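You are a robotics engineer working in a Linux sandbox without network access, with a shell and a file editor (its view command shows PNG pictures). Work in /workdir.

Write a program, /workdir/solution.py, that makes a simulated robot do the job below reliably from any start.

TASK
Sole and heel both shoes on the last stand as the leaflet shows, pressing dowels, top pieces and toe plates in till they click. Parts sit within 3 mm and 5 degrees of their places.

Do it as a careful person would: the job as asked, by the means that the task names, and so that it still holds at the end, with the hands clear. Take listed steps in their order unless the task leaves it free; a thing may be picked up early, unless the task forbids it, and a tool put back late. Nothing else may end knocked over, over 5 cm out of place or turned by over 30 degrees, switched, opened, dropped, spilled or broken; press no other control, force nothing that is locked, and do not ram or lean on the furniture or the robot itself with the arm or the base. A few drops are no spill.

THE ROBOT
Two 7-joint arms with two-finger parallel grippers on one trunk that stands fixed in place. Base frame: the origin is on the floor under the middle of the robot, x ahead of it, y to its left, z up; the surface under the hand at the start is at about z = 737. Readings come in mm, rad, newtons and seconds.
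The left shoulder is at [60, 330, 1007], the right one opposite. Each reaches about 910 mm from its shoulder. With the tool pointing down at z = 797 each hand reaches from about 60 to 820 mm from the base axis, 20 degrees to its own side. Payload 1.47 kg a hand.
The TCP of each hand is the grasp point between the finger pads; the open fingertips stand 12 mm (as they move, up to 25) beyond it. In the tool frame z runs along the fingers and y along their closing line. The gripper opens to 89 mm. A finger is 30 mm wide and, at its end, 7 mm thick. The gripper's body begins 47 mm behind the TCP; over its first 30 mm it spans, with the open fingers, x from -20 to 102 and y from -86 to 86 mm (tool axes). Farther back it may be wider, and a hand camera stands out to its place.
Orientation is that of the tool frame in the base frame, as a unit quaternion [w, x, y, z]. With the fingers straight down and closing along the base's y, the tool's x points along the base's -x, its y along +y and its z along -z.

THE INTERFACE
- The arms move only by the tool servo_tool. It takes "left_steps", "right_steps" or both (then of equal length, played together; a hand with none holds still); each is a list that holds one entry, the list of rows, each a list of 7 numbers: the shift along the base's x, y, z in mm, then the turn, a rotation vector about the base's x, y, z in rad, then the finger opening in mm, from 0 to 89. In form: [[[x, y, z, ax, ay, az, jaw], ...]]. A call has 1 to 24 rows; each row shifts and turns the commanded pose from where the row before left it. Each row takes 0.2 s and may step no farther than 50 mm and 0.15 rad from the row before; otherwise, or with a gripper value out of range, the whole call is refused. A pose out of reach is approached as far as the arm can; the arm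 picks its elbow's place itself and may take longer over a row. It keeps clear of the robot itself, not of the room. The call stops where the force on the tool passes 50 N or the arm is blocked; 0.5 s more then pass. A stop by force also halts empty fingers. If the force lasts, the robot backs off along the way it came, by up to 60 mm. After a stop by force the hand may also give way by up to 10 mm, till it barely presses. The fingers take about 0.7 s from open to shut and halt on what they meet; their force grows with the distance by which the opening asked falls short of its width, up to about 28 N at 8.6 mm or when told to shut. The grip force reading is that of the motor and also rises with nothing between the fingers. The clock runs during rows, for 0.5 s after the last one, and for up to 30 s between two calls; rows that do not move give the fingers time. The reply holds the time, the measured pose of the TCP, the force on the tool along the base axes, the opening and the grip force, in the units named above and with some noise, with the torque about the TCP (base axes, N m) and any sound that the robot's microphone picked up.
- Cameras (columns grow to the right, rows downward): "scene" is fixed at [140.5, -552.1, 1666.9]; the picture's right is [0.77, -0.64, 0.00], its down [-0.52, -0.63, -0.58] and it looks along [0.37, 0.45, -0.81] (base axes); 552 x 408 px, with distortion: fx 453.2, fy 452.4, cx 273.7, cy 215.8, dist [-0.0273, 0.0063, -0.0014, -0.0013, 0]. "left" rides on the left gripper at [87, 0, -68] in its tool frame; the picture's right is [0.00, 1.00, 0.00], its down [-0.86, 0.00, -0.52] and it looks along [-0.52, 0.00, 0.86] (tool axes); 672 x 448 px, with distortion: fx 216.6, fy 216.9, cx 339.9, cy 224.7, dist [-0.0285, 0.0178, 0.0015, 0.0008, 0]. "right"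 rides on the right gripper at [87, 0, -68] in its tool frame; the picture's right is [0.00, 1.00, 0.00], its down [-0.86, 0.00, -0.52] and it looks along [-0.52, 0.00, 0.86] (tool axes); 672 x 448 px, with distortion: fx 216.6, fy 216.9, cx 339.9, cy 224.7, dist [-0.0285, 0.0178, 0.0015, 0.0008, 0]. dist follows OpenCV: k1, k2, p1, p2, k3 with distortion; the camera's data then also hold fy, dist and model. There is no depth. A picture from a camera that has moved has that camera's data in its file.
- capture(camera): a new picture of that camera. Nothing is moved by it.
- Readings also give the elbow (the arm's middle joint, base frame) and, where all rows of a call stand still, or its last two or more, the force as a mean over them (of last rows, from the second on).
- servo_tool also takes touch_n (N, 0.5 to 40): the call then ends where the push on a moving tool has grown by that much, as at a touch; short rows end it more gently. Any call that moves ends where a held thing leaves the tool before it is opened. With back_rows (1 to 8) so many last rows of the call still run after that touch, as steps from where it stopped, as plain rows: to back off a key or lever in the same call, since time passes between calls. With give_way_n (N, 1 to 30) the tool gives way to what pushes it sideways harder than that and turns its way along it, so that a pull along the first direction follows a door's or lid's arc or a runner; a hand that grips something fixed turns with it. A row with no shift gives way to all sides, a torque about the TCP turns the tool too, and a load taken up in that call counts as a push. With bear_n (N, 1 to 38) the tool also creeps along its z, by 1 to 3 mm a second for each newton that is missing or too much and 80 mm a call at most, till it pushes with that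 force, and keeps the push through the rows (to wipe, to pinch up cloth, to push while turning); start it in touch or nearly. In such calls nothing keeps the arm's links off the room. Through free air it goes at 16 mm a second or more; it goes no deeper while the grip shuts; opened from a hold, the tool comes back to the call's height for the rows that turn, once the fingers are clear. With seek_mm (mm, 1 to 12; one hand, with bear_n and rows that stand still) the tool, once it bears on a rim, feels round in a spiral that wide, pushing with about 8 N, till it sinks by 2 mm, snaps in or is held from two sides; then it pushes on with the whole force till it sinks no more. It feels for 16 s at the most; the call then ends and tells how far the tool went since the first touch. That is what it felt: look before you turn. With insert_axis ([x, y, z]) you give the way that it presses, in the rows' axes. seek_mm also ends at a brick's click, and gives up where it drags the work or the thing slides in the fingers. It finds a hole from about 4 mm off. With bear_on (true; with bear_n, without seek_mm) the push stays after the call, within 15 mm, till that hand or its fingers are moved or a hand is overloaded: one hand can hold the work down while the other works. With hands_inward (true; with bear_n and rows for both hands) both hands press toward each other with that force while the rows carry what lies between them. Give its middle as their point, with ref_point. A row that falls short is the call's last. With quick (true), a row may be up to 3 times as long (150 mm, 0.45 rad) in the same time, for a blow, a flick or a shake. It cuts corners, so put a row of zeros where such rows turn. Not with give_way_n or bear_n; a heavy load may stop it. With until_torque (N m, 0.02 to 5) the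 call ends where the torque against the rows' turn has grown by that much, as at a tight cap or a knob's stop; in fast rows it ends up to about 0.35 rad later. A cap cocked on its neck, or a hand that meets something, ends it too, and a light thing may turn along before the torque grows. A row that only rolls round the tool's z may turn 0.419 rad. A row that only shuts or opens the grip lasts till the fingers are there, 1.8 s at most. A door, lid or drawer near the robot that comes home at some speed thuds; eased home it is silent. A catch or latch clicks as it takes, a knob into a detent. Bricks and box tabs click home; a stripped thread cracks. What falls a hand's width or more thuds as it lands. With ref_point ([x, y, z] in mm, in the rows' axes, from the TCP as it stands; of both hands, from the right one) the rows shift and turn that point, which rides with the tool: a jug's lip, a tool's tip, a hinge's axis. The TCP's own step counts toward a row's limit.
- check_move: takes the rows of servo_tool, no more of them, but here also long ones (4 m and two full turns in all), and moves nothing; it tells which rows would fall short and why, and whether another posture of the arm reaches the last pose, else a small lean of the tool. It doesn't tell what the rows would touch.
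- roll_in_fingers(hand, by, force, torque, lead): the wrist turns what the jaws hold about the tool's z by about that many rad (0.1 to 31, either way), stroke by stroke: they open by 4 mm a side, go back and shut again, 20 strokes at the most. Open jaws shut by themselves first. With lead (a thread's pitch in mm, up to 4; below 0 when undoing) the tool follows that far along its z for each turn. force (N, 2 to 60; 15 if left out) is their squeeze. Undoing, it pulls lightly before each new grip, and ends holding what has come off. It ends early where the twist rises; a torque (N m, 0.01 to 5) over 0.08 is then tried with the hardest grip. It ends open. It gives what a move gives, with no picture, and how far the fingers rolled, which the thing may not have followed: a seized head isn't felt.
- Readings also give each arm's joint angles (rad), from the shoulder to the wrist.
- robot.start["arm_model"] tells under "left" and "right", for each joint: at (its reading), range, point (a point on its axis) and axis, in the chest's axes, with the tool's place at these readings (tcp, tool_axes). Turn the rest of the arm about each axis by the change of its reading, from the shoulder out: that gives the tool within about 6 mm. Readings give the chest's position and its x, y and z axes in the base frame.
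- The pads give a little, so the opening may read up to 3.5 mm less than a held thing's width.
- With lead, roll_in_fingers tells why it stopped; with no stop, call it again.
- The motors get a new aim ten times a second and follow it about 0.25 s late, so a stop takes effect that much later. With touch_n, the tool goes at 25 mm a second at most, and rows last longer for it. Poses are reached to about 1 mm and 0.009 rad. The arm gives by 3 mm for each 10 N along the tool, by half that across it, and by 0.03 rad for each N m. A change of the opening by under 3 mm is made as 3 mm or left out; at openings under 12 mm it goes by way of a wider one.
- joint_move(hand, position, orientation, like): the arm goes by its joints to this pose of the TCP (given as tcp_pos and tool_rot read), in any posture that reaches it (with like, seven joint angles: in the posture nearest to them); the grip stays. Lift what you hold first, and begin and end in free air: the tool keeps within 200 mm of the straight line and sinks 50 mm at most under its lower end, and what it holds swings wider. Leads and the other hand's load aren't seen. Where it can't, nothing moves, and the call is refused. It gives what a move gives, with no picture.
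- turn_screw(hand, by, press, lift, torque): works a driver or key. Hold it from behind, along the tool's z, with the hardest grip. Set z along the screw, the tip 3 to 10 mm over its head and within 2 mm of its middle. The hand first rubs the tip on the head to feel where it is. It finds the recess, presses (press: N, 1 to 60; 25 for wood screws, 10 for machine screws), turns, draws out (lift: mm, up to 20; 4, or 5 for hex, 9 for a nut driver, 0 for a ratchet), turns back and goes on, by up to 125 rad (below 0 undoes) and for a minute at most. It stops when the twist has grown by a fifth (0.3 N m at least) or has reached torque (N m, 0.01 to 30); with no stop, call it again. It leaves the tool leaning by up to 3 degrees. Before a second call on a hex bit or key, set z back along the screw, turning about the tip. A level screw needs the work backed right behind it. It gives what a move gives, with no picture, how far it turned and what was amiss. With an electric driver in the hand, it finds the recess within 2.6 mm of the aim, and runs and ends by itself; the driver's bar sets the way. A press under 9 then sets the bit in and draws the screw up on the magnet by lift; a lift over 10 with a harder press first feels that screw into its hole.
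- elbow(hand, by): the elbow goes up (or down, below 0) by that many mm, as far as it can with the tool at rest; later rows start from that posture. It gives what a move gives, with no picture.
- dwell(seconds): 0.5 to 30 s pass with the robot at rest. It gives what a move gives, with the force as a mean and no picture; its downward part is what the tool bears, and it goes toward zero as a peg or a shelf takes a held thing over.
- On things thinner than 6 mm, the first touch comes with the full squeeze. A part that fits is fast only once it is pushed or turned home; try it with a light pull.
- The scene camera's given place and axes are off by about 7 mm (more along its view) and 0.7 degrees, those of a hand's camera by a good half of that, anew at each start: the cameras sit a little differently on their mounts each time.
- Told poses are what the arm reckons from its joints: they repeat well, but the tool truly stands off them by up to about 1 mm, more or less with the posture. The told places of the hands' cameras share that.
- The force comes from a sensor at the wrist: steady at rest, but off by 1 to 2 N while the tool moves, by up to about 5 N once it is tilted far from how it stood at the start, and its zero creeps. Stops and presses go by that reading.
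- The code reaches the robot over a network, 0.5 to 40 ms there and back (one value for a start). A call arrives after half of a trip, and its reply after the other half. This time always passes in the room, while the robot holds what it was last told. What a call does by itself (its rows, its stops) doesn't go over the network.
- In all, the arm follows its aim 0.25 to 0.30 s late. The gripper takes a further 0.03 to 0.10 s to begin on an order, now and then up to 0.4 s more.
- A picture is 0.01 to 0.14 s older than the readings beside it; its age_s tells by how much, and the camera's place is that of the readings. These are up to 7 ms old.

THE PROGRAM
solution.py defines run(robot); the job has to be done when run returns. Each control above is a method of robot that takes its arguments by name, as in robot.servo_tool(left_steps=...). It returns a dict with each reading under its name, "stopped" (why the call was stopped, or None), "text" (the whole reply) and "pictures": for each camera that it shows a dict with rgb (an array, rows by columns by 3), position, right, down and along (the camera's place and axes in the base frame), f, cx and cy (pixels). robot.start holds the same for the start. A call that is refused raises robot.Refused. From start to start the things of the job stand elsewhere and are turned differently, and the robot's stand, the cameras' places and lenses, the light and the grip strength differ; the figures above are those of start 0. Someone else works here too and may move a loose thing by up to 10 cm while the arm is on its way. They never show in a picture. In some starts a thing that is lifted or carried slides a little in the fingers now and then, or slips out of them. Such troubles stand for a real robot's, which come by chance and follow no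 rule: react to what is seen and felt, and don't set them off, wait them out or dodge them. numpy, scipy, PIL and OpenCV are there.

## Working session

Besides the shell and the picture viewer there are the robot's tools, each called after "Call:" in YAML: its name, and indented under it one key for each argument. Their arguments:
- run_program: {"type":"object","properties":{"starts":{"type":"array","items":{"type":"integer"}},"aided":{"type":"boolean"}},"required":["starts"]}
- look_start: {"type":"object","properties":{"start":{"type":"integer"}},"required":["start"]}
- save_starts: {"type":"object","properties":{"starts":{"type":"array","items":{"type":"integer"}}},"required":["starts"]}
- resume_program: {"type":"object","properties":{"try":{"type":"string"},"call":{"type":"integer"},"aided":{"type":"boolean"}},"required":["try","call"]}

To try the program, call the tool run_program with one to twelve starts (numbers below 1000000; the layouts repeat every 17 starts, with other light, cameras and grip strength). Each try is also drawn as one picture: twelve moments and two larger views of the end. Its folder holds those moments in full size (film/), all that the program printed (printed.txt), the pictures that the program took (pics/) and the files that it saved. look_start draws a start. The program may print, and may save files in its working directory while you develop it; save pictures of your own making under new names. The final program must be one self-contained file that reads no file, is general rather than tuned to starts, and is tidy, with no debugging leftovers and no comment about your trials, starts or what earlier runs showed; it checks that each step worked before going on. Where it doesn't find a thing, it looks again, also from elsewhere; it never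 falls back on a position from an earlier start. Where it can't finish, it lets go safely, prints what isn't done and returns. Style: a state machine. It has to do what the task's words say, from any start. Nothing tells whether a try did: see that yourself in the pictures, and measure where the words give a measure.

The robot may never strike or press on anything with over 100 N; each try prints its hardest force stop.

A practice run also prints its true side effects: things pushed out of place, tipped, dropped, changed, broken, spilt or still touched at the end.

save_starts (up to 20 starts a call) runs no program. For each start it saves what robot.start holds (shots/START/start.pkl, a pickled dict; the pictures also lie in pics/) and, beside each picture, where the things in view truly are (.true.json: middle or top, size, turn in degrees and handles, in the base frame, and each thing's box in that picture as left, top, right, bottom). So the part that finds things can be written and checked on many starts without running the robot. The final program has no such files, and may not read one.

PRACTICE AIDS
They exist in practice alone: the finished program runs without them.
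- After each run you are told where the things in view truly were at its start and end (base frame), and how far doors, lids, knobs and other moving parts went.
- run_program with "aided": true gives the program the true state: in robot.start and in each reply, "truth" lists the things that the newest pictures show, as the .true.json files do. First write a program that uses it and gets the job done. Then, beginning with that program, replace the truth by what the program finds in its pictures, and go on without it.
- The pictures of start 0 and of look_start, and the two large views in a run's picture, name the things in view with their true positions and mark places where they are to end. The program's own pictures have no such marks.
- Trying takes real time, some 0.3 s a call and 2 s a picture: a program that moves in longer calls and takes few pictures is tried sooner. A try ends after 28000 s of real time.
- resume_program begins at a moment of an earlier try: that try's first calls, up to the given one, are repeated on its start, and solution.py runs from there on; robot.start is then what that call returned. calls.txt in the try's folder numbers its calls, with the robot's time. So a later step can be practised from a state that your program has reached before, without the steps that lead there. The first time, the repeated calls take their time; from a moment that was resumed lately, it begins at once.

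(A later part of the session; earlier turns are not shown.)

```bash
cd /workdir && wc -l src/*.py && cat src/a_geometry.py src/b_shapes.py
```

```text
  115 src/a_geometry.py
  242 src/b_shapes.py
  351 src/c_vision.py
  210 src/d_arm.py
  274 src/e_bench.py
  548 src/f_job.py
 1740 total
"""Sole and heel the two shoes on the last stand, step by step as the leaflet shows.

Each hand first calibrates its camera on the shoes and surveys its half of the bench.  A state
machine then takes every part through find, grasp, carry, insert, press and verify.  Parts are
found by fitting their outlines to colour edges in the hand cameras' pictures.
Lengths are in mm, angles in degrees, poses are 4 x 4 matrices in the base frame.
"""
import contextlib
import functools
import itertools
from collections import namedtuple

import cv2
import numpy as np
from scipy.interpolate import PchipInterpolator
from scipy.spatial.transform import Rotation

# ---------------------------------------------------------------- poses

UP = np.array([0.0, 0.0, 1.0])
inverse = np.linalg.inv


def norm(v):
    return np.linalg.norm(v, axis=-1)


def unit(v):
    return v / (norm(v)[..., None] + 1e-12)


def turn_matrix(vector):
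    return cv2.Rodrigues(np.radians(np.asarray(vector, float)))[0]


def turn_vector(matrix):
    return np.degrees(Rotation.from_matrix(matrix[:3, :3]).as_rotvec())


def pose_of(rotation, position):
    pose = np.eye(4)
    pose[:3, :3], pose[:3, 3] = rotation, position
    return pose


def frame(x=0.0, y=0.0, z=0.0, yaw=0.0, pitch=0.0, roll=0.0):
    rotation = turn_matrix([0, 0, yaw]) @ turn_matrix([0, pitch, 0]) @ turn_matrix([roll, 0, 0])
    return pose_of(rotation, [x, y, z])


def apply(pose, points):
    return np.asarray(points, float) @ pose[:3, :3].T + pose[:3, 3]


def shifted(pose, shift):
    return pose_of(pose[:3, :3], pose[:3, 3] + shift)


def turned(pose, vector, about):
    rotation = turn_matrix(vector)
    return pose_of(rotation, about - rotation @ about) @ pose


def blend(a, b, share):
    rotation = turn_matrix(share * turn_vector(b @ inverse(a))) @ a[:3, :3]
    return pose_of(rotation, a[:3, 3] + share * (b[:3, 3] - a[:3, 3]))


def angle_between(a, b):
    return np.degrees(np.arccos(np.clip(unit(a) @ unit(b), -1, 1)))


def swing(a, b):
    """The shortest turn that takes direction a to direction b."""
    return unit(np.cross(a, b)) * angle_between(a, b)


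def yaw_of(pose):
    return np.degrees(np.arctan2(pose[1, 0], pose[0, 0]))


def tilt_of(pose):
    return angle_between(pose[:3, 2], UP)


def grid(*axes):
    return np.array(list(itertools.product(*axes)), float)


def box(pose, a, b):
    """The box between two corners, given in the axes of a pose: its own pose and half sizes."""
    a, b = np.array(a, float), np.array(b, float)
    return pose_of(pose[:3, :3], apply(pose, (a + b) / 2)), abs(b - a) / 2


class Obstacles:
    """Boxes that the hand keeps clear of and that the camera can't see through."""

    def __init__(self, boxes):
        poses, halves = map(np.array, zip(*boxes))
        self.turns, self.middles, self.halves = poses[:, :3, :3], poses[:, None, :3, 3], halves[:, None]

    def distance(self, points):
        out = abs((points - self.middles) @ self.turns) - self.halves
        return (norm(np.maximum(out, 0)) + np.minimum(out.max(-1), 0)).min(0)

    def free_share(self, eye, points):
        """What share of the way from the eye to each point is free; the boxes count as a little smaller."""
        start = (eye - self.middles) @ self.turns
        way = (points - eye) @ self.turns + 1e-9
        middle, half = -start / way, np.maximum(self.halves - 2, 0.1) / abs(way)
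        enters, leaves = (middle - half).max(-1), (middle + half).min(-1)
        return np.where((enters < leaves) & (leaves > 0), enters, 1).clip(0, 1).min(0)


# ---------------------------------------------------------------- the things of the job
# A shoe's axes: origin in its rear heel hole, x to the toe, z up.  Outlines are those of the
# right-hand shoe, as rows of (x, least y, greatest y); the left-hand shoe is its mirror image.

SOLE_OUTLINE = [
    (-20.6, -3, 3), (-20, -6.6, 6.6), (-19, -9.2, 9.4), (-17, -12.1, 12.2), (-14, -14.7, 14.8),
    (-10, -17, 17.1), (-5, -19.2, 19.3), (0, -20.8, 21), (10, -23.2, 23.5), (20, -24.6, 25.4),
    (30, -25.4, 26.8), (40, -25.4, 27.6), (50, -24.8, 28), (60, -24, 28.1), (70, -23.6, 28.6),
    (80, -24.4, 29.9), (90, -26.5, 31.9), (100, -29.8, 34.7), (110, -33.3, 37.1),
    (120, -36.3, 38.6), (130, -38.1, 39), (140, -38.9, 38.6), (150, -39.1, 37.5),
    (160, -38.8, 36.2), (170, -37.6, 33.9), (180, -35.7, 30.7), (190, -33.1, 26.8),
    (200, -29.9, 22.2), (210, -25.8, 16.5), (216, -22.5, 12.1), (220, -19.3, 8.3),
    (222, -16.7, 5.5), (223.5, -13.7, 1.7), (224.4, -8.5, -3)]
CORK_OUTLINE = [
    (130.9, -22.5, 22.8), (132, -24.2, 24.7), (133, -25.1, 25.5), (135, -25.7, 26.2),
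    (140, -26.2, 26), (147, -26.4, 25.4), (154, -26.4, 24.4), (161, -26, 23.2), (168, -25.2, 21.4),
    (175, -23.9, 19.3), (182, -22, 16.5), (188, -20.3, 14.1), (191, -19, 12.5), (192, -18.1, 11.6),
    (193, -16, 9.5)]
HEEL_OUTLINE = [(x, -y, y) for x, y in [
    (-18.1, 1.5), (-17.5, 5), (-16, 9), (-14, 12.1), (-11, 15.2), (-7, 17.8), (-2, 19.8), (4, 21.6),
    (12, 23.3), (20, 24.6), (28, 25.7), (36, 26.5), (43, 27), (45, 26.5), (46, 25)]]
PLATE_OUTLINE = [(x, -y, y) for x, y in [
    (-9.4, 20), (-7, 20), (-3, 19.7), (-1, 19.3), (1, 18.6), (3, 17.4), (5, 15.8), (7, 13.6),
    (8.6, 11.3), (10.1, 8.2), (11.1, 4.8), (11.5, 1.5)]]
DOWEL_HOLES = (0.0, 30.0)
TOE_HOLE = (209.0, -4.1)
WAIST = (51.0, 125.0)                     # the shoe rises between these two x
RISE = 15.0
SLOPE = np.degrees(np.arctan2(RISE, WAIST[1] - WAIST[0]))
SHOE_SPACING = 120.0
SHOE_HEIGHT = 124.5                       # heel seat over the bench
RAIL_HEIGHT = 18.0
MIRROR = {"right": 1, "left": -1}

# Colours are (warmth, greenness, brightness) against the bench's: see tone_of.  The rarity tells
# how sure it is that nothing round a thing has its colour; sheens are its colours where it shines.
Colour = namedtuple("Colour", "middle spread rarity sheens", defaults=[0.6, ()])
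# A grip: the point between the pads, the closing line's yaw and the face's pitch there, the
# width, how far the fingertips reach below that point, and how unwelcome the grip is.
Grip = namedtuple("Grip", "at yaw pitch width bite cost")


def rise(x):
    return np.interp(x, WAIST, (0.0, RISE))


def outline(rows, mirror=1, shift=0.0):
    """The smooth, counter-clockwise loop through rows of (x, least y, greatest y)."""
    rows = np.array(rows, float)
    x = np.interp(np.arange(0, len(rows) - 0.9, 1 / 3), np.arange(len(rows)), rows[:, 0])
    y = PchipInterpolator(rows[:, 0], rows[:, 1:])(x)
    loop = np.r_[np.c_[x, y[:, 0]], np.c_[x, y[:, 1]][::-1]]
    return (loop * [1, mirror] + [0, shift])[::mirror]


def rectangle(x0, x1, y0, y1):
    return np.array([[x0, y0], [x1, y0], [x1, y1], [x0, y1]], float)


def circle(x, y, radius, count=24):
    angle = np.linspace(0, 2 * np.pi, count, endpoint=False)
    return np.c_[x + radius * np.cos(angle), y + radius * np.sin(angle)]


def along_loop(loop, step, least, carried=None):
    """Evenly spaced points of a loop (or of values carried along it) and its outward normals."""
    sides = np.roll(loop, -1, 0) - loop
    lengths = norm(sides) + 1e-9
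    ends = np.cumsum(lengths)
    count = int(max(least, ends[-1] / step))
    at = (np.arange(count) + 0.5) * ends[-1] / count
    i = np.searchsorted(ends, at)
    share = ((at - ends[i]) / lengths[i] + 1)[:, None]
    values = loop if carried is None else carried
    points = values[i] + share * (np.roll(values, -1, 0)[i] - values[i])
    return points, unit(np.c_[sides[i, 1], -sides[i, 0]])


def grown(loop, by):
    points, normals = along_loop(loop, 1.0, 12)
    return points + by * normals


def sole_boxes(pose, mirror, depth):
    """Boxes round a sole, or round a shoe's welt, piece by piece from heel to toe."""
    loop, cuts, boxes = outline(SOLE_OUTLINE, mirror), (-21, WAIST[0], 88, 105, WAIST[1], 180, 198, 212, 224.4), []
    for a, b in zip(cuts, cuts[1:]):
        y = loop[(loop[:, 0] >= a) & (loop[:, 0] <= b), 1]
        slope = np.degrees(np.arctan2(rise(b) - rise(a), b - a))
        boxes.append(box(pose @ frame(a, 0, rise(a), pitch=-slope), (0, y.min(), 0), (b - a, y.max(), -depth)))
    return boxes


class Shape:
    """What is known of a thing's form and colour, in its own axes.

    twins are the turns that leave it as it is; rests are the pitches at which it can lie.
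    """

    def __init__(self, name, cloud, thick, colour, grips, twins):
        self.name, self.cloud, self.thick, self.colour, self.grips = name, cloud, thick, colour, grips
        self.twins = twins or [np.eye(4)]
        self.low, self.high = cloud.min(0), cloud.max(0)
        self.middle = (self.low + self.high) / 2
        self.radius = norm(cloud - self.middle).max()
        self.overturn = frame(z=-thick, roll=180)

    def centre(self, pose):
        return apply(pose, self.middle)

    def boxes(self, pose):
        return [box(pose, self.low, self.high)]

    def twin_near(self, pose, other):
        return max((pose @ twin for twin in self.twins), key=lambda p: np.sum(p[:3, :3] * other[:3, :3]))


class Sheet(Shape):
    """A sheet, known by the edges of its upper face; bent is the mirror of the shoe that it follows."""

    rests = (0, 180)

    def __init__(self, name, loops, holes, thick, colour, grips=(), twins=None, bent=0, step=2.0):
        self.loops, self.holes, self.bent = loops, holes, bent
        height = rise if bent else np.zeros_like
        samples = [along_loop(loop, step, 10) for loop in loops + [h[::-1] for h in holes]]
        flat, normal = (np.concatenate(s) for s in zip(*samples))

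        def lifted(xy):
            return np.c_[xy, height(xy[:, 0])]

        self.rim = lifted(flat)
        self.ahead = lifted(flat + 0.2 * np.c_[-normal[:, 1], normal[:, 0]])
        self.inner = lifted(flat - 2.5 * normal)
        super().__init__(name, np.r_[self.rim, self.rim - thick * UP], thick, colour, grips, twins)

    def boxes(self, pose):
        return sole_boxes(pose, self.bent, self.thick) if self.bent else super().boxes(pose)

    def contour(self, view, pose):
        """The rim's points, their outward normals in the picture, and how wide the wall shows there."""
        rim, ahead, inner, foot = view.project(
            apply(pose, [self.rim, self.ahead, self.inner, self.rim - self.thick * UP]))
        normal = unit(ahead - rim)[:, ::-1] * [1, -1]
        normal *= np.sign(((rim - inner) * normal).sum(1))[:, None]
        return self.rim, normal, np.clip(((foot - rim) * normal).sum(1), 0, 20)


class Solid(Shape):
    """A small convex body, known by its silhouette."""

    def __init__(self, name, layers, colour, grips, rests, twins=None, peg=0.0):
        self.corners = np.concatenate([np.c_[loop, np.full(len(loop), z)] for loop, z in layers])
        self.rests = rests
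        self.core = np.c_[self.corners[:, :2], self.corners[:, 2].clip(-4, 4)]    # never inside a hole
        self.inner = 0.5 * (self.corners + self.corners.mean(0))
        foot = self.corners[:, 2].min() - peg
        super().__init__(name, np.r_[[foot * UP], self.corners], np.ptp(self.corners[:, 2]), colour, grips, twins)
        self.middle = (self.corners.min(0) + self.corners.max(0)) / 2

    def contour(self, view, pose):
        seen = view.project(apply(pose, self.corners))
        hull = cv2.convexHull(seen.astype(np.float32), returnPoints=False)[:, 0]
        points, normal = along_loop(seen[hull], np.inf, 64, self.corners[hull])
        return points, normal, np.zeros(len(points))


def shoes_shape(places):
    """The bare undersides of the shoes at these places: pairs of mirror and y."""
    loops, holes = [], []
    for mirror, y in places:
        loops.append(grown(outline(SOLE_OUTLINE, mirror, y), -0.15))
        holes += [circle(x, y, 4.05) for x in DOWEL_HOLES]
        holes += [circle(TOE_HOLE[0], y + mirror * TOE_HOLE[1], 2.8),
                  rectangle(53.1, 120.9, y - 8.25, y + 8.25),
                  grown(outline(CORK_OUTLINE, mirror, y), 0.65)]
    return Sheet("shoes", loops, holes, 4.0, Colour((0.78, -0.03, 0.1), (0.2, 0.12, 0.8)),
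                 bent=places[0][0], step=2.0 * len(places))


def sole_shape(mirror):
    holes = HEEL_HOLES + [circle(TOE_HOLE[0], mirror * TOE_HOLE[1], 2.9)]
    grips = [Grip((68, mirror * 2.7, rise(68)), 90, -SLOPE, 54.5, 5.6, 0),
             Grip((36, mirror * 1.0, 0), 90, 0, 53.0, 5.6, 25), Grip((138, 0, RISE), 90, 0, 77.8, 5.6, 30)]
    return Sheet("sole", [grown(outline(SOLE_OUTLINE, mirror), 0.1)], holes, 5.0,
                 Colour((0.63, 0.08, 0.4), (0.15, 0.1, 0.7)), grips, bent=mirror, step=3.0)


def cork_shape(mirror):
    grips = [Grip((162, mirror * -3.0, 0), 0, 0, 62.2, 4.6, 0),
             Grip((147, mirror * -0.5, 0), 90, 0, 52.0, 4.6, 25)]
    return Sheet("cork filler", [outline(CORK_OUTLINE, mirror)], [], 4.0,
                 Colour((0.78, 0.07, 0.15), (0.16, 0.1, 0.7)), grips)


HEEL_HOLES = [circle(x, 0, 4.2) for x in DOWEL_HOLES]
HEEL_GRIPS = [Grip((14, 0, 0), 0, 0, 64.0, 6.0, 0), Grip((36, 0, 0), 90, 0, 53.5, 6.0, 35)]
STAND = shoes_shape([(mirror, -mirror * SHOE_SPACING / 2) for mirror in MIRROR.values()])
SHOES = {side: shoes_shape([(mirror, 0.0)]) for side, mirror in MIRROR.items()}
SOLES = {side: sole_shape(mirror) for side, mirror in MIRROR.items()}
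CORKS = {side: cork_shape(mirror) for side, mirror in MIRROR.items()}
SHANK = Sheet("shank", [rectangle(-33.0, 33.0, -7.0, 7.0)], [], 3.5,
              Colour((-0.04, -0.07, 0.2), (0.14, 0.09, 1.2)), [Grip((0, 0, 0), 90, 0, 14.5, 3.8, 0)],
              [frame(), frame(yaw=180)])
DARK_LIFT = Sheet("dark lift", [outline(HEEL_OUTLINE)], HEEL_HOLES, 6.0,
                  Colour((0.55, -0.2, -0.4), (0.24, 0.11, 0.7)), HEEL_GRIPS)
PALE_LIFT = Sheet("pale lift", [outline(HEEL_OUTLINE)], HEEL_HOLES, 6.0,
                  Colour((0.36, 0.09, 0.6), (0.15, 0.1, 0.7)), HEEL_GRIPS)
TOP_PIECE = Sheet("top piece", [outline(HEEL_OUTLINE)], [], 9.0,
                  Colour((-0.03, -0.08, -0.55), (0.13, 0.08, 0.7)), HEEL_GRIPS)
DOWEL = Solid("dowel", [(circle(0, 0, r), z) for r, z in ((2.6, 20), (4, 18.5), (4, -18.5), (2.6, -20))],
              Colour((0.52, 0.06, 0.1), (0.22, 0.13, 0.9)),
              [Grip((0, 0, 20), 90, 0, 8.0, 16.0, 0), Grip((4, 0, 12), 90, 90, 8.0, 7.2, 20)],
              (0, 90, 180, 270),
              [frame(yaw=yaw, roll=roll) for yaw in range(0, 360, 30) for roll in (0, 180)])
BRASS = Colour((1.2, 0.62, 0.1), (0.6, 0.36, 1.5), 1.0,
               [Colour((0.5, 0.38, 0.8), (0.25, 0.14, 0.6)), Colour((0.12, 0.05, 1.1), (0.2, 0.2, 0.45))])
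TOE_PLATE = Solid("toe plate", [(outline(PLATE_OUTLINE), z) for z in (0, -4)], BRASS,
                  [Grip((-5, 0, 0), 90, 0, 40.0, 6.0, 5), Grip((1, 0, 0), 0, 0, 20.9, 6.0, 0)],
                  (0, 49, -53, 180), peg=12.0)
# The stand is bolted down in a corner: its plate, the bench and two walls, from the stand's foot.
ROOM_BLOCKS = [((-28, -107, 0), (118, 107, 10)), ((-200, -1000, 0), (800, 1000, -200)),
               ((-600, 642, -200), (800, 1000, 1000)), ((494, -1000, -200), (800, 1000, 1000))]
# A shoe's upper and its post: x from, x to, half the width, depth under the heel seat.
SHOE_BLOCKS = [(-22, 105, 26, 82), (105, 145, 28, 56), (145, 195, 26, 36), (15, 70, 24, 120)]
# The right-hand mat, its rests and its holders: x from, x to, y from, y to, height over the bench.
MAT_BLOCKS = [(-155, 155, -155, 155, 8), (-106, -66, 96, 120, 18), (33, 93, 96, 120, 33),
              (-140, 130, -4, 20, 18), (-140, 30, -92, -68, 18), (-92, -84, -150, -134, 18),
              (-48, -40, -150, -134, 18), (15, 85, -150, -130, 24), (88, 106, -89, -71, 22)]
LEAFLET = Sheet("leaflet", [rectangle(0, 315, -210, 210)], [], 0.0,
                Colour((0.03, -0.09, 0.85), (0.15, 0.1, 0.4)), step=10.0)
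LEAFLET_LEAN = -60.0


def mat_places(side):
    """The shapes that a mat is made for, each with its pose there."""
    places = [(SHANK, -65.7, -142.5, 21.5), (CORKS[side], -159.7, -79, 22), (DOWEL, 27.5, -140, 30),
              (DOWEL, 72.5, -140, 30), (SOLES[side], -102.3, 108, 23), (DARK_LIFT, -115.3, 8, 24),
              (DARK_LIFT, -15.2, 8, 24), (PALE_LIFT, 85, 8, 24), (TOP_PIECE, -115.3, -80, 27)]
    return [(shape, frame(x, MIRROR[side] * y, z)) for shape, x, y, z in places]
```

```bash
cd /workdir && cat src/d_arm.py
```

```text
# ---------------------------------------------------------------- the arms

DOWN = frame(roll=180)                    # the fingers point down and the camera is ahead of them
CAMERA = np.array([87.0, 0.0, -68.0])     # in the tool's axes
UPPER_ARM, FOREARM, WRIST_OFFSET, HAND_LENGTH = 297.7, 351.2, 76.0, 247.0
FOREARM_KINK = np.radians(12.75)
FULL_STRETCH = 641.0
EASY_POSTURE = [0.0, -0.5, 0.0, 2.1, 0.0, 1.4, 0.0]
WIDE_OPEN = 89.0
GIVE = 0.6                                # how far the tool lags behind its aim for each newton

Posture = namedtuple("Posture", "elbow wrist ahead stretch bend")


class Setback(Exception):
    """A step did not work out and has to be taken up afresh."""


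@functools.lru_cache(maxsize=None)
def hand_balls(opening):
    """Balls (x, y, z, radius) in the tool's axes that cover the fingers, gripper and camera."""
    half, tip = opening / 2, tip_reach(opening)
    side = np.r_[grid((-13, -6, 0, 6, 13), (half + 2, half + 5.5), (tip - 2, tip - 9), (2,)),
                 grid((-10, 0, 10), (half + 5.5,), (tip - 20, tip - 32), (6,)),
                 grid((-8, 8), (half + 10,), (tip - 49,), (12,)),
                 grid((-5, 5), (half + 18, half + 38), (tip - 68,), (13,)),
                 grid((-5, 5), (half + 27,), (tip - 85,), (13,)),
                 grid((-17, 17), (12, 38), (-54,), (12,)),
                 [(0, 24, -72, 30), (0, 16, -98, 33), (0, 10, -125, 36), (0, 42, -160, 13),
                  (86, 8, -84, 22), (-43, 6, -92, 19), (-43, 6, -108, 19)]]
    middle = np.r_[[(55, 0, -108, 15)], grid((0,), (0,), np.arange(-250, -149, 25), (40,))]
    return np.r_[side, side * [1, -1, 1, 1], middle]


class Link:
    """The robot, with its latest readings and the clicks heard so far."""

    def __init__(self, robot):
        self.robot, self.readings, self.clicks = robot, robot.start, 0

    def call(self, control, **arguments):
        try:
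            reply = getattr(self.robot, control)(**arguments)
        except self.robot.Refused as refusal:
            raise Setback(refusal) from refusal
        self.clicks += any(sound in str(reply.get("heard")) for sound in ("snap", "click"))
        self.readings = {**self.readings, **reply}
        return reply


class Arm:
    """One arm with its gripper and camera."""

    def __init__(self, link, side):
        self.link, self.side = link, side
        start = link.robot.start
        self.shoulder = np.add(start["chest position"], start["arm_model"][side]["point"][0])
        self.grey = bench_tone(start["pictures"][side]["rgb"])
        self.jaw = WIDE_OPEN
        self.aim = self.tool              # where the rows sent so far have led the tool
        self.load = 0                     # how hard the tool was last told to push
        self.fix = np.eye(4)
        self.stand = None                 # the stand's pose as this arm reckons it

    def reading(self, name):
        return np.array(self.link.readings[f"{self.side}_{name}"], float)

    @property
    def tool(self):
        rotation = Rotation.from_quat(np.roll(self.reading("tool_rot"), -1)).as_matrix()
        return pose_of(rotation, self.reading("tcp_pos"))

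    @property
    def opening(self):
        return float(self.reading("opening"))

    def posture(self, tool):
        """How the arm stands, with its elbow up, to bring the tool to this pose."""
        axis = tool[:3, 2]
        wrist = flange = tool[:3, 3] - HAND_LENGTH * axis
        ahead = unit((flange - self.shoulder) * [1, 1, 0])
        for _ in range(3):
            wrist = flange - WRIST_OFFSET * ahead
            stretch, along = norm(wrist - self.shoulder), unit(wrist - self.shoulder)
            cosine = np.clip((UPPER_ARM ** 2 - FOREARM ** 2 + stretch ** 2) / (2 * stretch * UPPER_ARM), -1, 1)
            over = unit(UP - along[2] * along)
            elbow = self.shoulder + UPPER_ARM * (cosine * along + np.sqrt(1 - cosine ** 2) * over)
            fall = np.arctan2((elbow - wrist) @ over, (wrist - elbow) @ along) + FOREARM_KINK
            forearm = np.cos(fall) * along - np.sin(fall) * over
            ahead = unit(forearm - (forearm @ axis) * axis)
        under = -np.sin(fall) * along - np.cos(fall) * over
        downward = unit(axis - (axis @ forearm) * forearm) @ under
        bend = angle_between(forearm, axis) * np.interp(downward, (-0.8, 0.4), (0, 1))
        return Posture(elbow, wrist, ahead, stretch, bend)

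    def twist(self, tool):
        """The angle of the last joint at this pose."""
        ahead = self.posture(tool).ahead
        return np.degrees(np.arctan2(-ahead @ tool[:3, 1], ahead @ tool[:3, 0]))

    def strain(self, tool):
        """How awkward a pose is for the arm; infinite where it is out of reach."""
        posture, twist = self.posture(tool), abs(self.twist(tool))
        if not 205 < posture.stretch < FULL_STRETCH or twist > 160 or posture.bend < 18:
            return np.inf
        return (max(0, posture.stretch - 625, 0.2 * (260 - posture.stretch))
                + max(0.03 * twist, 0.4 * (twist - 105)) + max(0, 30 - posture.bend))

    def within_reach(self, tool):
        """The pose, drawn toward the shoulder as far as it must be."""
        inward = unit((self.shoulder - tool[:3, 3]) * [1, 1, 0])
        return shifted(tool, 1.1 * max(0, self.posture(tool).stretch - FULL_STRETCH + 2) * inward)

    def balls(self, tool, opening):
        """The middles and radii of balls that cover the hand and the forearm."""
        hand, posture = hand_balls(round(opening)), self.posture(tool)
        forearm = np.linspace(posture.wrist, posture.elbow, 5)
        return np.r_[apply(tool, hand[:, :3]), forearm], np.r_[hand[:, 3], [60] * 5]

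    def sweep(self, start, goal):
        """Poses from start to goal along which the last joint stays within its range."""
        joint = MIRROR[self.side] * np.degrees(self.reading("joint angles")[-1])
        twists = joint + (self.twist(start) - joint + 180) % 360 - 180, self.twist(goal)
        count = int(max(norm(goal[:3, 3] - start[:3, 3]) / 40, abs(twists[1] - twists[0]) / 15)) + 1
        poses = []
        for share in np.arange(1, count) / count:
            pose = turned(start, share * swing(start[:3, 2], goal[:3, 2]), start[:3, 3])
            pose = self.within_reach(shifted(pose, share * (goal[:3, 3] - start[:3, 3])))
            poses.append(pose @ frame(yaw=np.interp(share, (0, 1), twists) - self.twist(pose)))
        return poses + [goal]

    def move(self, poses, step=32.0, rest=0, **options):
        """Take the tool through the poses and let it rest; gives the reason if it was stopped."""
        path = [self.aim]
        for a, b in zip(path + poses, poses):
            count = int(max(norm(b[:3, 3] - a[:3, 3]) / step, norm(turn_vector(b @ inverse(a))) / 7.5)) + 1
            path += [blend(a, b, (i + 1) / count) for i in range(count)]
        path = path[1:] + path[-1:] * rest
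        while path:
            leg, path = path[:24], path[24:]
            rows = [np.r_[b[:3, 3] - a[:3, 3], np.radians(turn_vector(b @ inverse(a))), self.jaw].tolist()
                    for a, b in zip([self.aim] + leg, leg)]
            reply = self.link.call("servo_tool", **{self.side + "_steps": [rows]}, **options)
            self.aim = leg[-1]
            if reply["stopped"] or "bear_n" in options or "out of reach" in reply["text"]:
                self.aim = self.tool
                return reply["stopped"] or ("the arm fell short" if path else None)
        return None

    def miss(self, goal):
        """How far the fingertips are from where they would be at the goal."""
        tips = grid((-15, 15), (-15, 15), (20,))
        return norm(apply(self.tool, tips) - apply(goal, tips)).mean()

    def settle(self, goal, **options):
        """Lower the tool to a pose close by, again and again till it stands there exactly."""
        for _ in range(5):
            self.aim = blend(self.aim, self.tool, 0.6)
            stopped = self.move([shifted(goal, 2.5 * UP), goal], step=5, rest=1, **options)
            if stopped or self.miss(goal) < 0.5:
                return stopped
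        return None

    def bear(self, force):
        """Push straight down on what the tool touches, giving way to all sides."""
        self.load = force
        if force <= 38:
            return self.move([], rest=10, bear_n=force, give_way_n=1, insert_axis=[0, 0, -1])
        excess = self.reading("contact_force") - force * UP
        return self.move([shifted(self.aim, 0.5 * excess)], step=1.0, rest=2)

    def push_till_click(self, forces):
        for force in forces:
            if self.link.clicks or self.bear(force):
                return

    def draw_back(self, height):
        """Raise the tool, and take back in the same row what the arm has given under a push."""
        self.aim = shifted(self.tool, -GIVE * self.load * UP)
        self.move([self.within_reach(shifted(self.tool, height * UP))], step=49 if self.load > 3 else 10, rest=1)
        self.aim, self.load = self.tool, 0

    def grip(self, width):
        self.jaw = max(width - 12, 0.0)
        self.move([], rest=5)

    def let_go(self, opening):
        """Ease the grip off before the fingers move, so that the part doesn't spring."""
        openings = [*np.arange(max(self.jaw + 4, 12), opening - 3, 4.0), opening, opening]
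        self.link.call("servo_tool", **{self.side + "_steps": [[[0.0] * 6 + [float(o)] for o in openings]]})
        self.jaw = opening

    def raise_elbow(self):
        sag = self.posture(self.tool).elbow[2] - self.reading("elbow")[2]
        if sag > 12:
            self.link.call("elbow", hand=self.side, by=float(sag))

    def unwind(self, goal):
        """Go by the joints to a pose in free air, and into an easy posture."""
        orientation = np.roll(Rotation.from_matrix(goal[:3, :3]).as_quat(), 1)
        self.link.call("joint_move", hand=self.side, position=goal[:3, 3].tolist(),
                       orientation=orientation.tolist(), like=EASY_POSTURE)

    def view(self, picture, obstacles=None):
        return View(picture, self.fix, self.grey, self.tool, self.opening, obstacles)

    def look(self, obstacles=None):
        return self.view(self.link.call("capture", camera=self.side)["pictures"][self.side], obstacles)
```

```bash
cd /workdir && cat src/e_bench.py
```

```text
# ---------------------------------------------------------------- the bench, and planning on it

LEANS = (0, 8, -8, 16, -16, 24, -24, 32, -32, 40, -40, 48, -48, 56, -56)

# How the tool sits on a grip: at the part's underside or not, turned about its z, and leaning.
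Manner = namedtuple("Manner", "under turn lean")
# A way to hold a part: the arm, the grip, the tool's pose in the part's axes, the opening with
# which to come and go, and the part's pose where it is picked and where it is put.
Hold = namedtuple("Hold", "cost part arm grip manner tool opening pick put")
# Where a part of some shape may lie, and from how far to look there.
Lead = namedtuple("Lead", "shape point distance")


class Part:
    def __init__(self, shape, pose):
        self.shape, self.pose = shape, pose

    @property
    def centre(self):
        return self.shape.centre(self.pose)


def shoe_on(stand, side):
    return stand @ frame(y=-MIRROR[side] * SHOE_SPACING / 2)


class Bench:
    """Where things are, as far as they have been seen."""

    def __init__(self, stand):
        self.stand, self.leaflet, self.mats = stand, None, {}
        self.loose, self.fitted, self.leads = [], [], []

    @property
    def level(self):
        return self.stand[2, 3] - SHOE_HEIGHT

    def boxes(self):
        foot = self.stand @ frame(z=-SHOE_HEIGHT)
        boxes = [box(foot, *corners) for corners in ROOM_BLOCKS]
        for side in MIRROR:
            shoe = shoe_on(self.stand, side)
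            boxes += sole_boxes(shoe, MIRROR[side], 32)
            boxes += [box(shoe, (x0, -y, -10), (x1, y, -depth)) for x0, x1, y, depth in SHOE_BLOCKS]
        for side, mat in self.mats.items():
            boxes += [box(mat, (x0, MIRROR[side] * y0, -20), (x1, MIRROR[side] * y1, z))
                      for x0, x1, y0, y1, z in MAT_BLOCKS]
        if self.leaflet is not None:
            boxes.append(box(self.leaflet, LEAFLET.low - 12 * UP, LEAFLET.high))
        return boxes + [b for part in self.fitted for b in part.shape.boxes(part.pose)]

    def fixtures(self):
        return Obstacles(self.boxes())

    def obstacles(self, but=None):
        return Obstacles(self.boxes() + [b for part in self.loose if part is not but
                                         for b in part.shape.boxes(part.pose)])

    def locate(self, shape, views, near, radius):
        """The things of a shape that a pair of views shows round a point, the surest first."""
        sightings = []
        if isinstance(shape, Solid):
            fixtures = self.fixtures()
            for spot in solid_spots(shape, views):
                for guess in solid_guesses(shape, views, spot) if norm((spot - near)[:2]) < radius else []:
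                    seen = fit_resting(shape, views, guess, 3)
                    if fixtures.distance(apply(seen.pose, shape.core)).min() > -3:
                        sightings.append(seen._replace(
                            quality=seen.quality + 0.4 * (cover(shape, views, seen.pose) - 0.5)))
        else:
            plane = frame(*near[:2], near[2] + shape.thick / 2)
            for view in views:
                for guess in sheet_guesses(shape, view, plane, radius, np.arange(0, 360, 10), 3):
                    guess = fit(shape, [view], guess, [15, 15, 12, 4, 4, 15], shape.radius / 8 + 2)
                    if guess.quality > 0.35:
                        guess = fit(shape, views, guess.pose, [15] * 6, 5)
                        sightings.append(fit_resting(shape, views, guess.pose, 3))
        found = []
        for sighting in sorted(sightings, key=lambda s: -s.quality):
            part = Part(shape, sighting.pose)
            part.q = sighting.quality, sighting.seen  # DEBUG
            if sighting.quality > 0.78 and sighting.seen > 0.4 and all(
                    norm(part.centre - other.centre) > 20 for other in found):
                found.append(part)
        return found

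    def note_parts(self, shapes, views, near, radius):
        """Add the parts that the views show, and leads to small ones that they only hint at."""

        def distinct(part, other):
            small = isinstance(part.shape, Solid) and isinstance(other.shape, Solid)
            return norm(part.centre - other.centre) > (20 if small else 5 if other in self.fitted else 14)

        for shape in sorted(shapes, key=lambda s: -s.radius):
            for view in views:
                view.obstacles = self.obstacles() if isinstance(shape, Solid) else self.fixtures()
            for part in self.locate(shape, views, near, radius):
                if all(distinct(part, other) for other in self.loose + self.fitted):
                    self.loose.append(part)
            if shape is TOE_PLATE:
                self.leads += [Lead(shape, point, 180) for view in views
                               for point in patches(shape, view) if norm(point - near) < radius]

    def note_mat(self, side):
        """Find a mat from the parts on their rests; its empty rests are leads."""

        def empty(mat):
            places = [(shape, shape.centre(mat @ pose)) for shape, pose in mat_places(side)]
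            return [Lead(shape, point, 200) for shape, point in places
                    if not any(part.shape is shape and norm(part.centre - point) < 9 for part in self.loose)]

        mats = [part.pose @ inverse(pose) for part in self.loose
                for shape, pose in mat_places(side) if shape is part.shape]
        mats = [frame(*mat[:2, 3], self.level, yaw_of(mat)) for mat in mats]
        mat = min(mats, key=lambda m: len(empty(m)), default=None)
        if mat is not None and len(empty(mat)) < 6:
            self.mats[side] = mat
            self.leads += empty(mat)

    def note_leaflet(self, views):
        seen = fit(LEAFLET, views, leaflet_guess(views, self.level), [20, 20, 2, 2, 2, 6], 20)
        if seen.quality > 0.7 and seen.seen > 0.25:
            self.leaflet = seen.pose


def clearance(arm, tool, opening, obstacles, load=None):
    """The least gap between the obstacles and the hand with its load (points in the tool's axes)."""
    middles, radii = arm.balls(tool, opening)
    gap = (obstacles.distance(middles) - radii).min()
    return gap if load is None else min(gap, obstacles.distance(apply(tool, load)).min())


def route(arm, goal, obstacles, load):
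    """Poses that take the tool to the goal, by the lowest way that clears the obstacles."""

    def gap(pose):
        return clearance(arm, pose, arm.jaw, obstacles, load)

    def margin(poses):
        """How much room is to spare along a path; less is asked for near its ends."""
        spare = np.inf
        for a, b in zip(poses, poses[1:]):
            for share in np.linspace(0, 1, int(norm(b[:3, 3] - a[:3, 3]) / 15) + 2)[1:]:
                pose = blend(a, b, share)
                asked = min(room + 0.08 * norm(pose[:3, 3] - end[:3, 3]) for end, room in ends)
                spare = min(spare, gap(pose) - min(asked, 14))
        return spare

    def way_out(pose):
        """The pose, or the nearest one beside it, from which the hand can rise."""
        shifts = [np.zeros(3)] + [apply(frame(yaw=yaw), (far, 0, 5)) for far in (25, 55, 90, 140)
                                  for yaw in range(0, 360, 45)]
        for shift in shifts:
            beside = arm.within_reach(shifted(pose, shift))
            if margin([pose, beside, raised(beside, pose[2, 3] + 200)]) > -14:
                return beside
        return pose

    def raised(pose, z):
        return arm.within_reach(shifted(pose, (z - pose[2, 3]) * UP))

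    start = arm.tool
    ends = [(end, min(gap(end), 6) - 2) for end in (start, goal)]
    best = arm.sweep(start, goal)
    spare = margin([start] + best)
    if spare < 0:
        first, last = way_out(start), way_out(goal)
        for z in max(start[2, 3], goal[2, 3]) + np.arange(0, 230, 25):
            over = raised(first, z)
            path = [first, over] + arm.sweep(over, raised(last, z)) + [last, goal]
            room = margin([start] + path)
            if room > min(spare + 1.5, 0):
                best, spare = path, room
            if spare >= 0 or z > arm.shoulder[2] + 60:
                break
    return best


def open_side(point, obstacles):
    """The direction, as near the vertical as may be, from which what is round a point is in sight."""
    points = point + grid((-25, 0, 25), (-25, 0, 25), (14,))
    directions = [apply(frame(yaw=yaw, pitch=lean), UP) for lean in (0, 20, 35, 50) for yaw in range(0, 360, 45)]
    return min(directions, key=lambda direction: np.sum(obstacles.free_share(point + 180 * direction, points) < 1))


def viewpoint(arm, point, eye, obstacles):
    """The easiest pose of the tool in which its camera looks at a point from about eye."""
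    choices = []
    for yaw, off, lift in itertools.product(range(0, 360, 30), (10, 25, 40), (0, 50, 100)):
        tool = frame(yaw=yaw) @ DOWN
        sight = apply(tool @ frame(pitch=-off), UP)
        tool = turned(tool, swing(sight, point - eye - lift * UP), np.zeros(3))
        wanted = shifted(tool, eye + lift * UP - apply(tool, CAMERA))
        tool = arm.within_reach(wanted)
        cost = (arm.strain(tool) + 0.5 * (2 * abs(off - 25) + lift + norm(tool[:3, 3] - wanted[:3, 3]))
                + 0.3 * (180 - tilt_of(tool)) + 0.05 * abs(arm.twist(tool) - arm.twist(arm.tool)))
        choices.append((cost, tool))
    for cost, tool in sorted(choices, key=lambda c: c[0]):
        if cost < np.inf and clearance(arm, tool, WIDE_OPEN, obstacles) > 20:
            return tool
    return None


@functools.lru_cache(maxsize=None)
def tool_on(shape, grip, manner):
    """The tool's pose in a part's axes for a grip."""
    rotation = frame(pitch=manner.lean) @ DOWN
    pad = apply(rotation, grid(np.arange(-15, 15.1), (0,), tip_reach(grip.width) - np.arange(0, 38, 0.5)))
    depth = pad[:, 2].min() + grip.bite - pad[:, 2]
    middle = pad[(depth > 0) & (depth < shape.thick), 0].mean()
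    face = frame(*grip.at, pitch=grip.pitch) @ (shape.overturn if manner.under else frame())
    return (face @ frame(yaw=grip.yaw - 90 + manner.turn)
            @ shifted(rotation, [-middle, 0, -grip.bite - pad[:, 2].min()]))


def ways_to_hold(arms, part, obstacles, puts, paddle=None):
    """The ways to bring a part to one of the poses puts: by its own grips, or else by a paddle."""

    def easiest(arm, poses, tool, openings):
        choices = [(np.inf, None)]
        for pose in poses:
            tilt = 180 - tilt_of(pose @ tool)
            strain = arm.strain(pose @ tool) if tilt < 66 else np.inf
            if strain < np.inf and all(clearance(arm, shifted(pose @ tool, 2.5 * UP), opening, obstacles) > -1.5
                                       for opening in openings):
                room = clearance(arm, pose @ tool @ frame(z=-14), openings[0], obstacles)
                slant = angle_between(apply(pose @ tool, CAMERA) - shape.centre(pose), UP)
                choices.append((strain + 0.3 * tilt + 4 * max(0, 8 - room) + 0.6 * max(0, slant - 55), pose))
        return min(choices, key=lambda choice: choice[0])

    shape = part.shape
    grips, twins = ([paddle], [frame()]) if paddle else (shape.grips, shape.twins)
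    picks, puts = ([pose @ twin for pose in poses for twin in twins] for poses in ([part.pose], puts))
    under = all(tilt_of(pick) > 110 for pick in picks)
    for arm, grip, turn, lean in itertools.product(arms, grips, (0, 180), LEANS):
        manner = Manner(under, turn, lean)
        tool = tool_on(shape, grip, manner)
        openings = grip.width + (8 if shape in SOLES.values() else 13), grip.width
        pick_cost, pick = easiest(arm, picks, tool, openings)
        put_cost, put = easiest(arm, [] if pick is None else puts, tool, openings)
        if put is not None:
            cost = (grip.cost + 0.6 * abs(lean) + pick_cost + put_cost + 0.1 * abs(part.centre[1] - put[1, 3])
                    + 0.08 * (abs(part.centre[1] - arm.shoulder[1]) + abs(put[1, 3] - arm.shoulder[1])))
            yield Hold(cost, part, arm, grip, manner, tool, openings[0], pick, put)


def stopovers(shape, spot, pitches):
    """The poses in which a part, at one of these pitches, may be set down on a level spot."""
    poses = []
    for yaw, pitch in itertools.product(range(-90, 91, 45), pitches):
        attitude = frame(pitch=pitch)
        heights = apply(attitude, shape.cloud)[:, 2]
        foot = shape.cloud[heights < heights.min() + 0.1].mean(0)
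        poses.append(spot @ frame(yaw=yaw) @ frame(*(foot - shape.middle)[:2]) @ attitude @ frame(*-foot))
    return poses


def ways_to_slide(arms, part, obstacles, entry):
    """The ways to push a sheet by its edge, with shut fingers, to where it is easy to take."""
    shape = part.shape
    for yaw in range(0, 360, 90):
        way, aside = frame(yaw=yaw)[:3, :2].T
        pose = shifted(part.pose, 40 * (part.pose[:3, :3] @ way) * [1, 1, 0])
        if obstacles.distance(apply(pose, shape.cloud) + 5 * UP).min() < -3 or not any(
                hold.cost < 130 for hold in ways_to_hold(arms, Part(shape, pose), obstacles, [entry])):
            continue
        for off in (0, -0.16, 0.16):
            edge = shape.rim[np.argmin(unit(shape.rim - shape.middle - off * shape.radius * aside) @ way)]
            paddle = Grip(tuple(edge - 17 * way), yaw + 90, 0, 0.0, shape.thick + 1.5, 100 * abs(off))
            for hold in ways_to_hold(arms, part, obstacles, [pose], paddle):
                if 0 <= (-hold.manner.lean if hold.manner.turn else hold.manner.lean) <= 32:
                    yield hold
```

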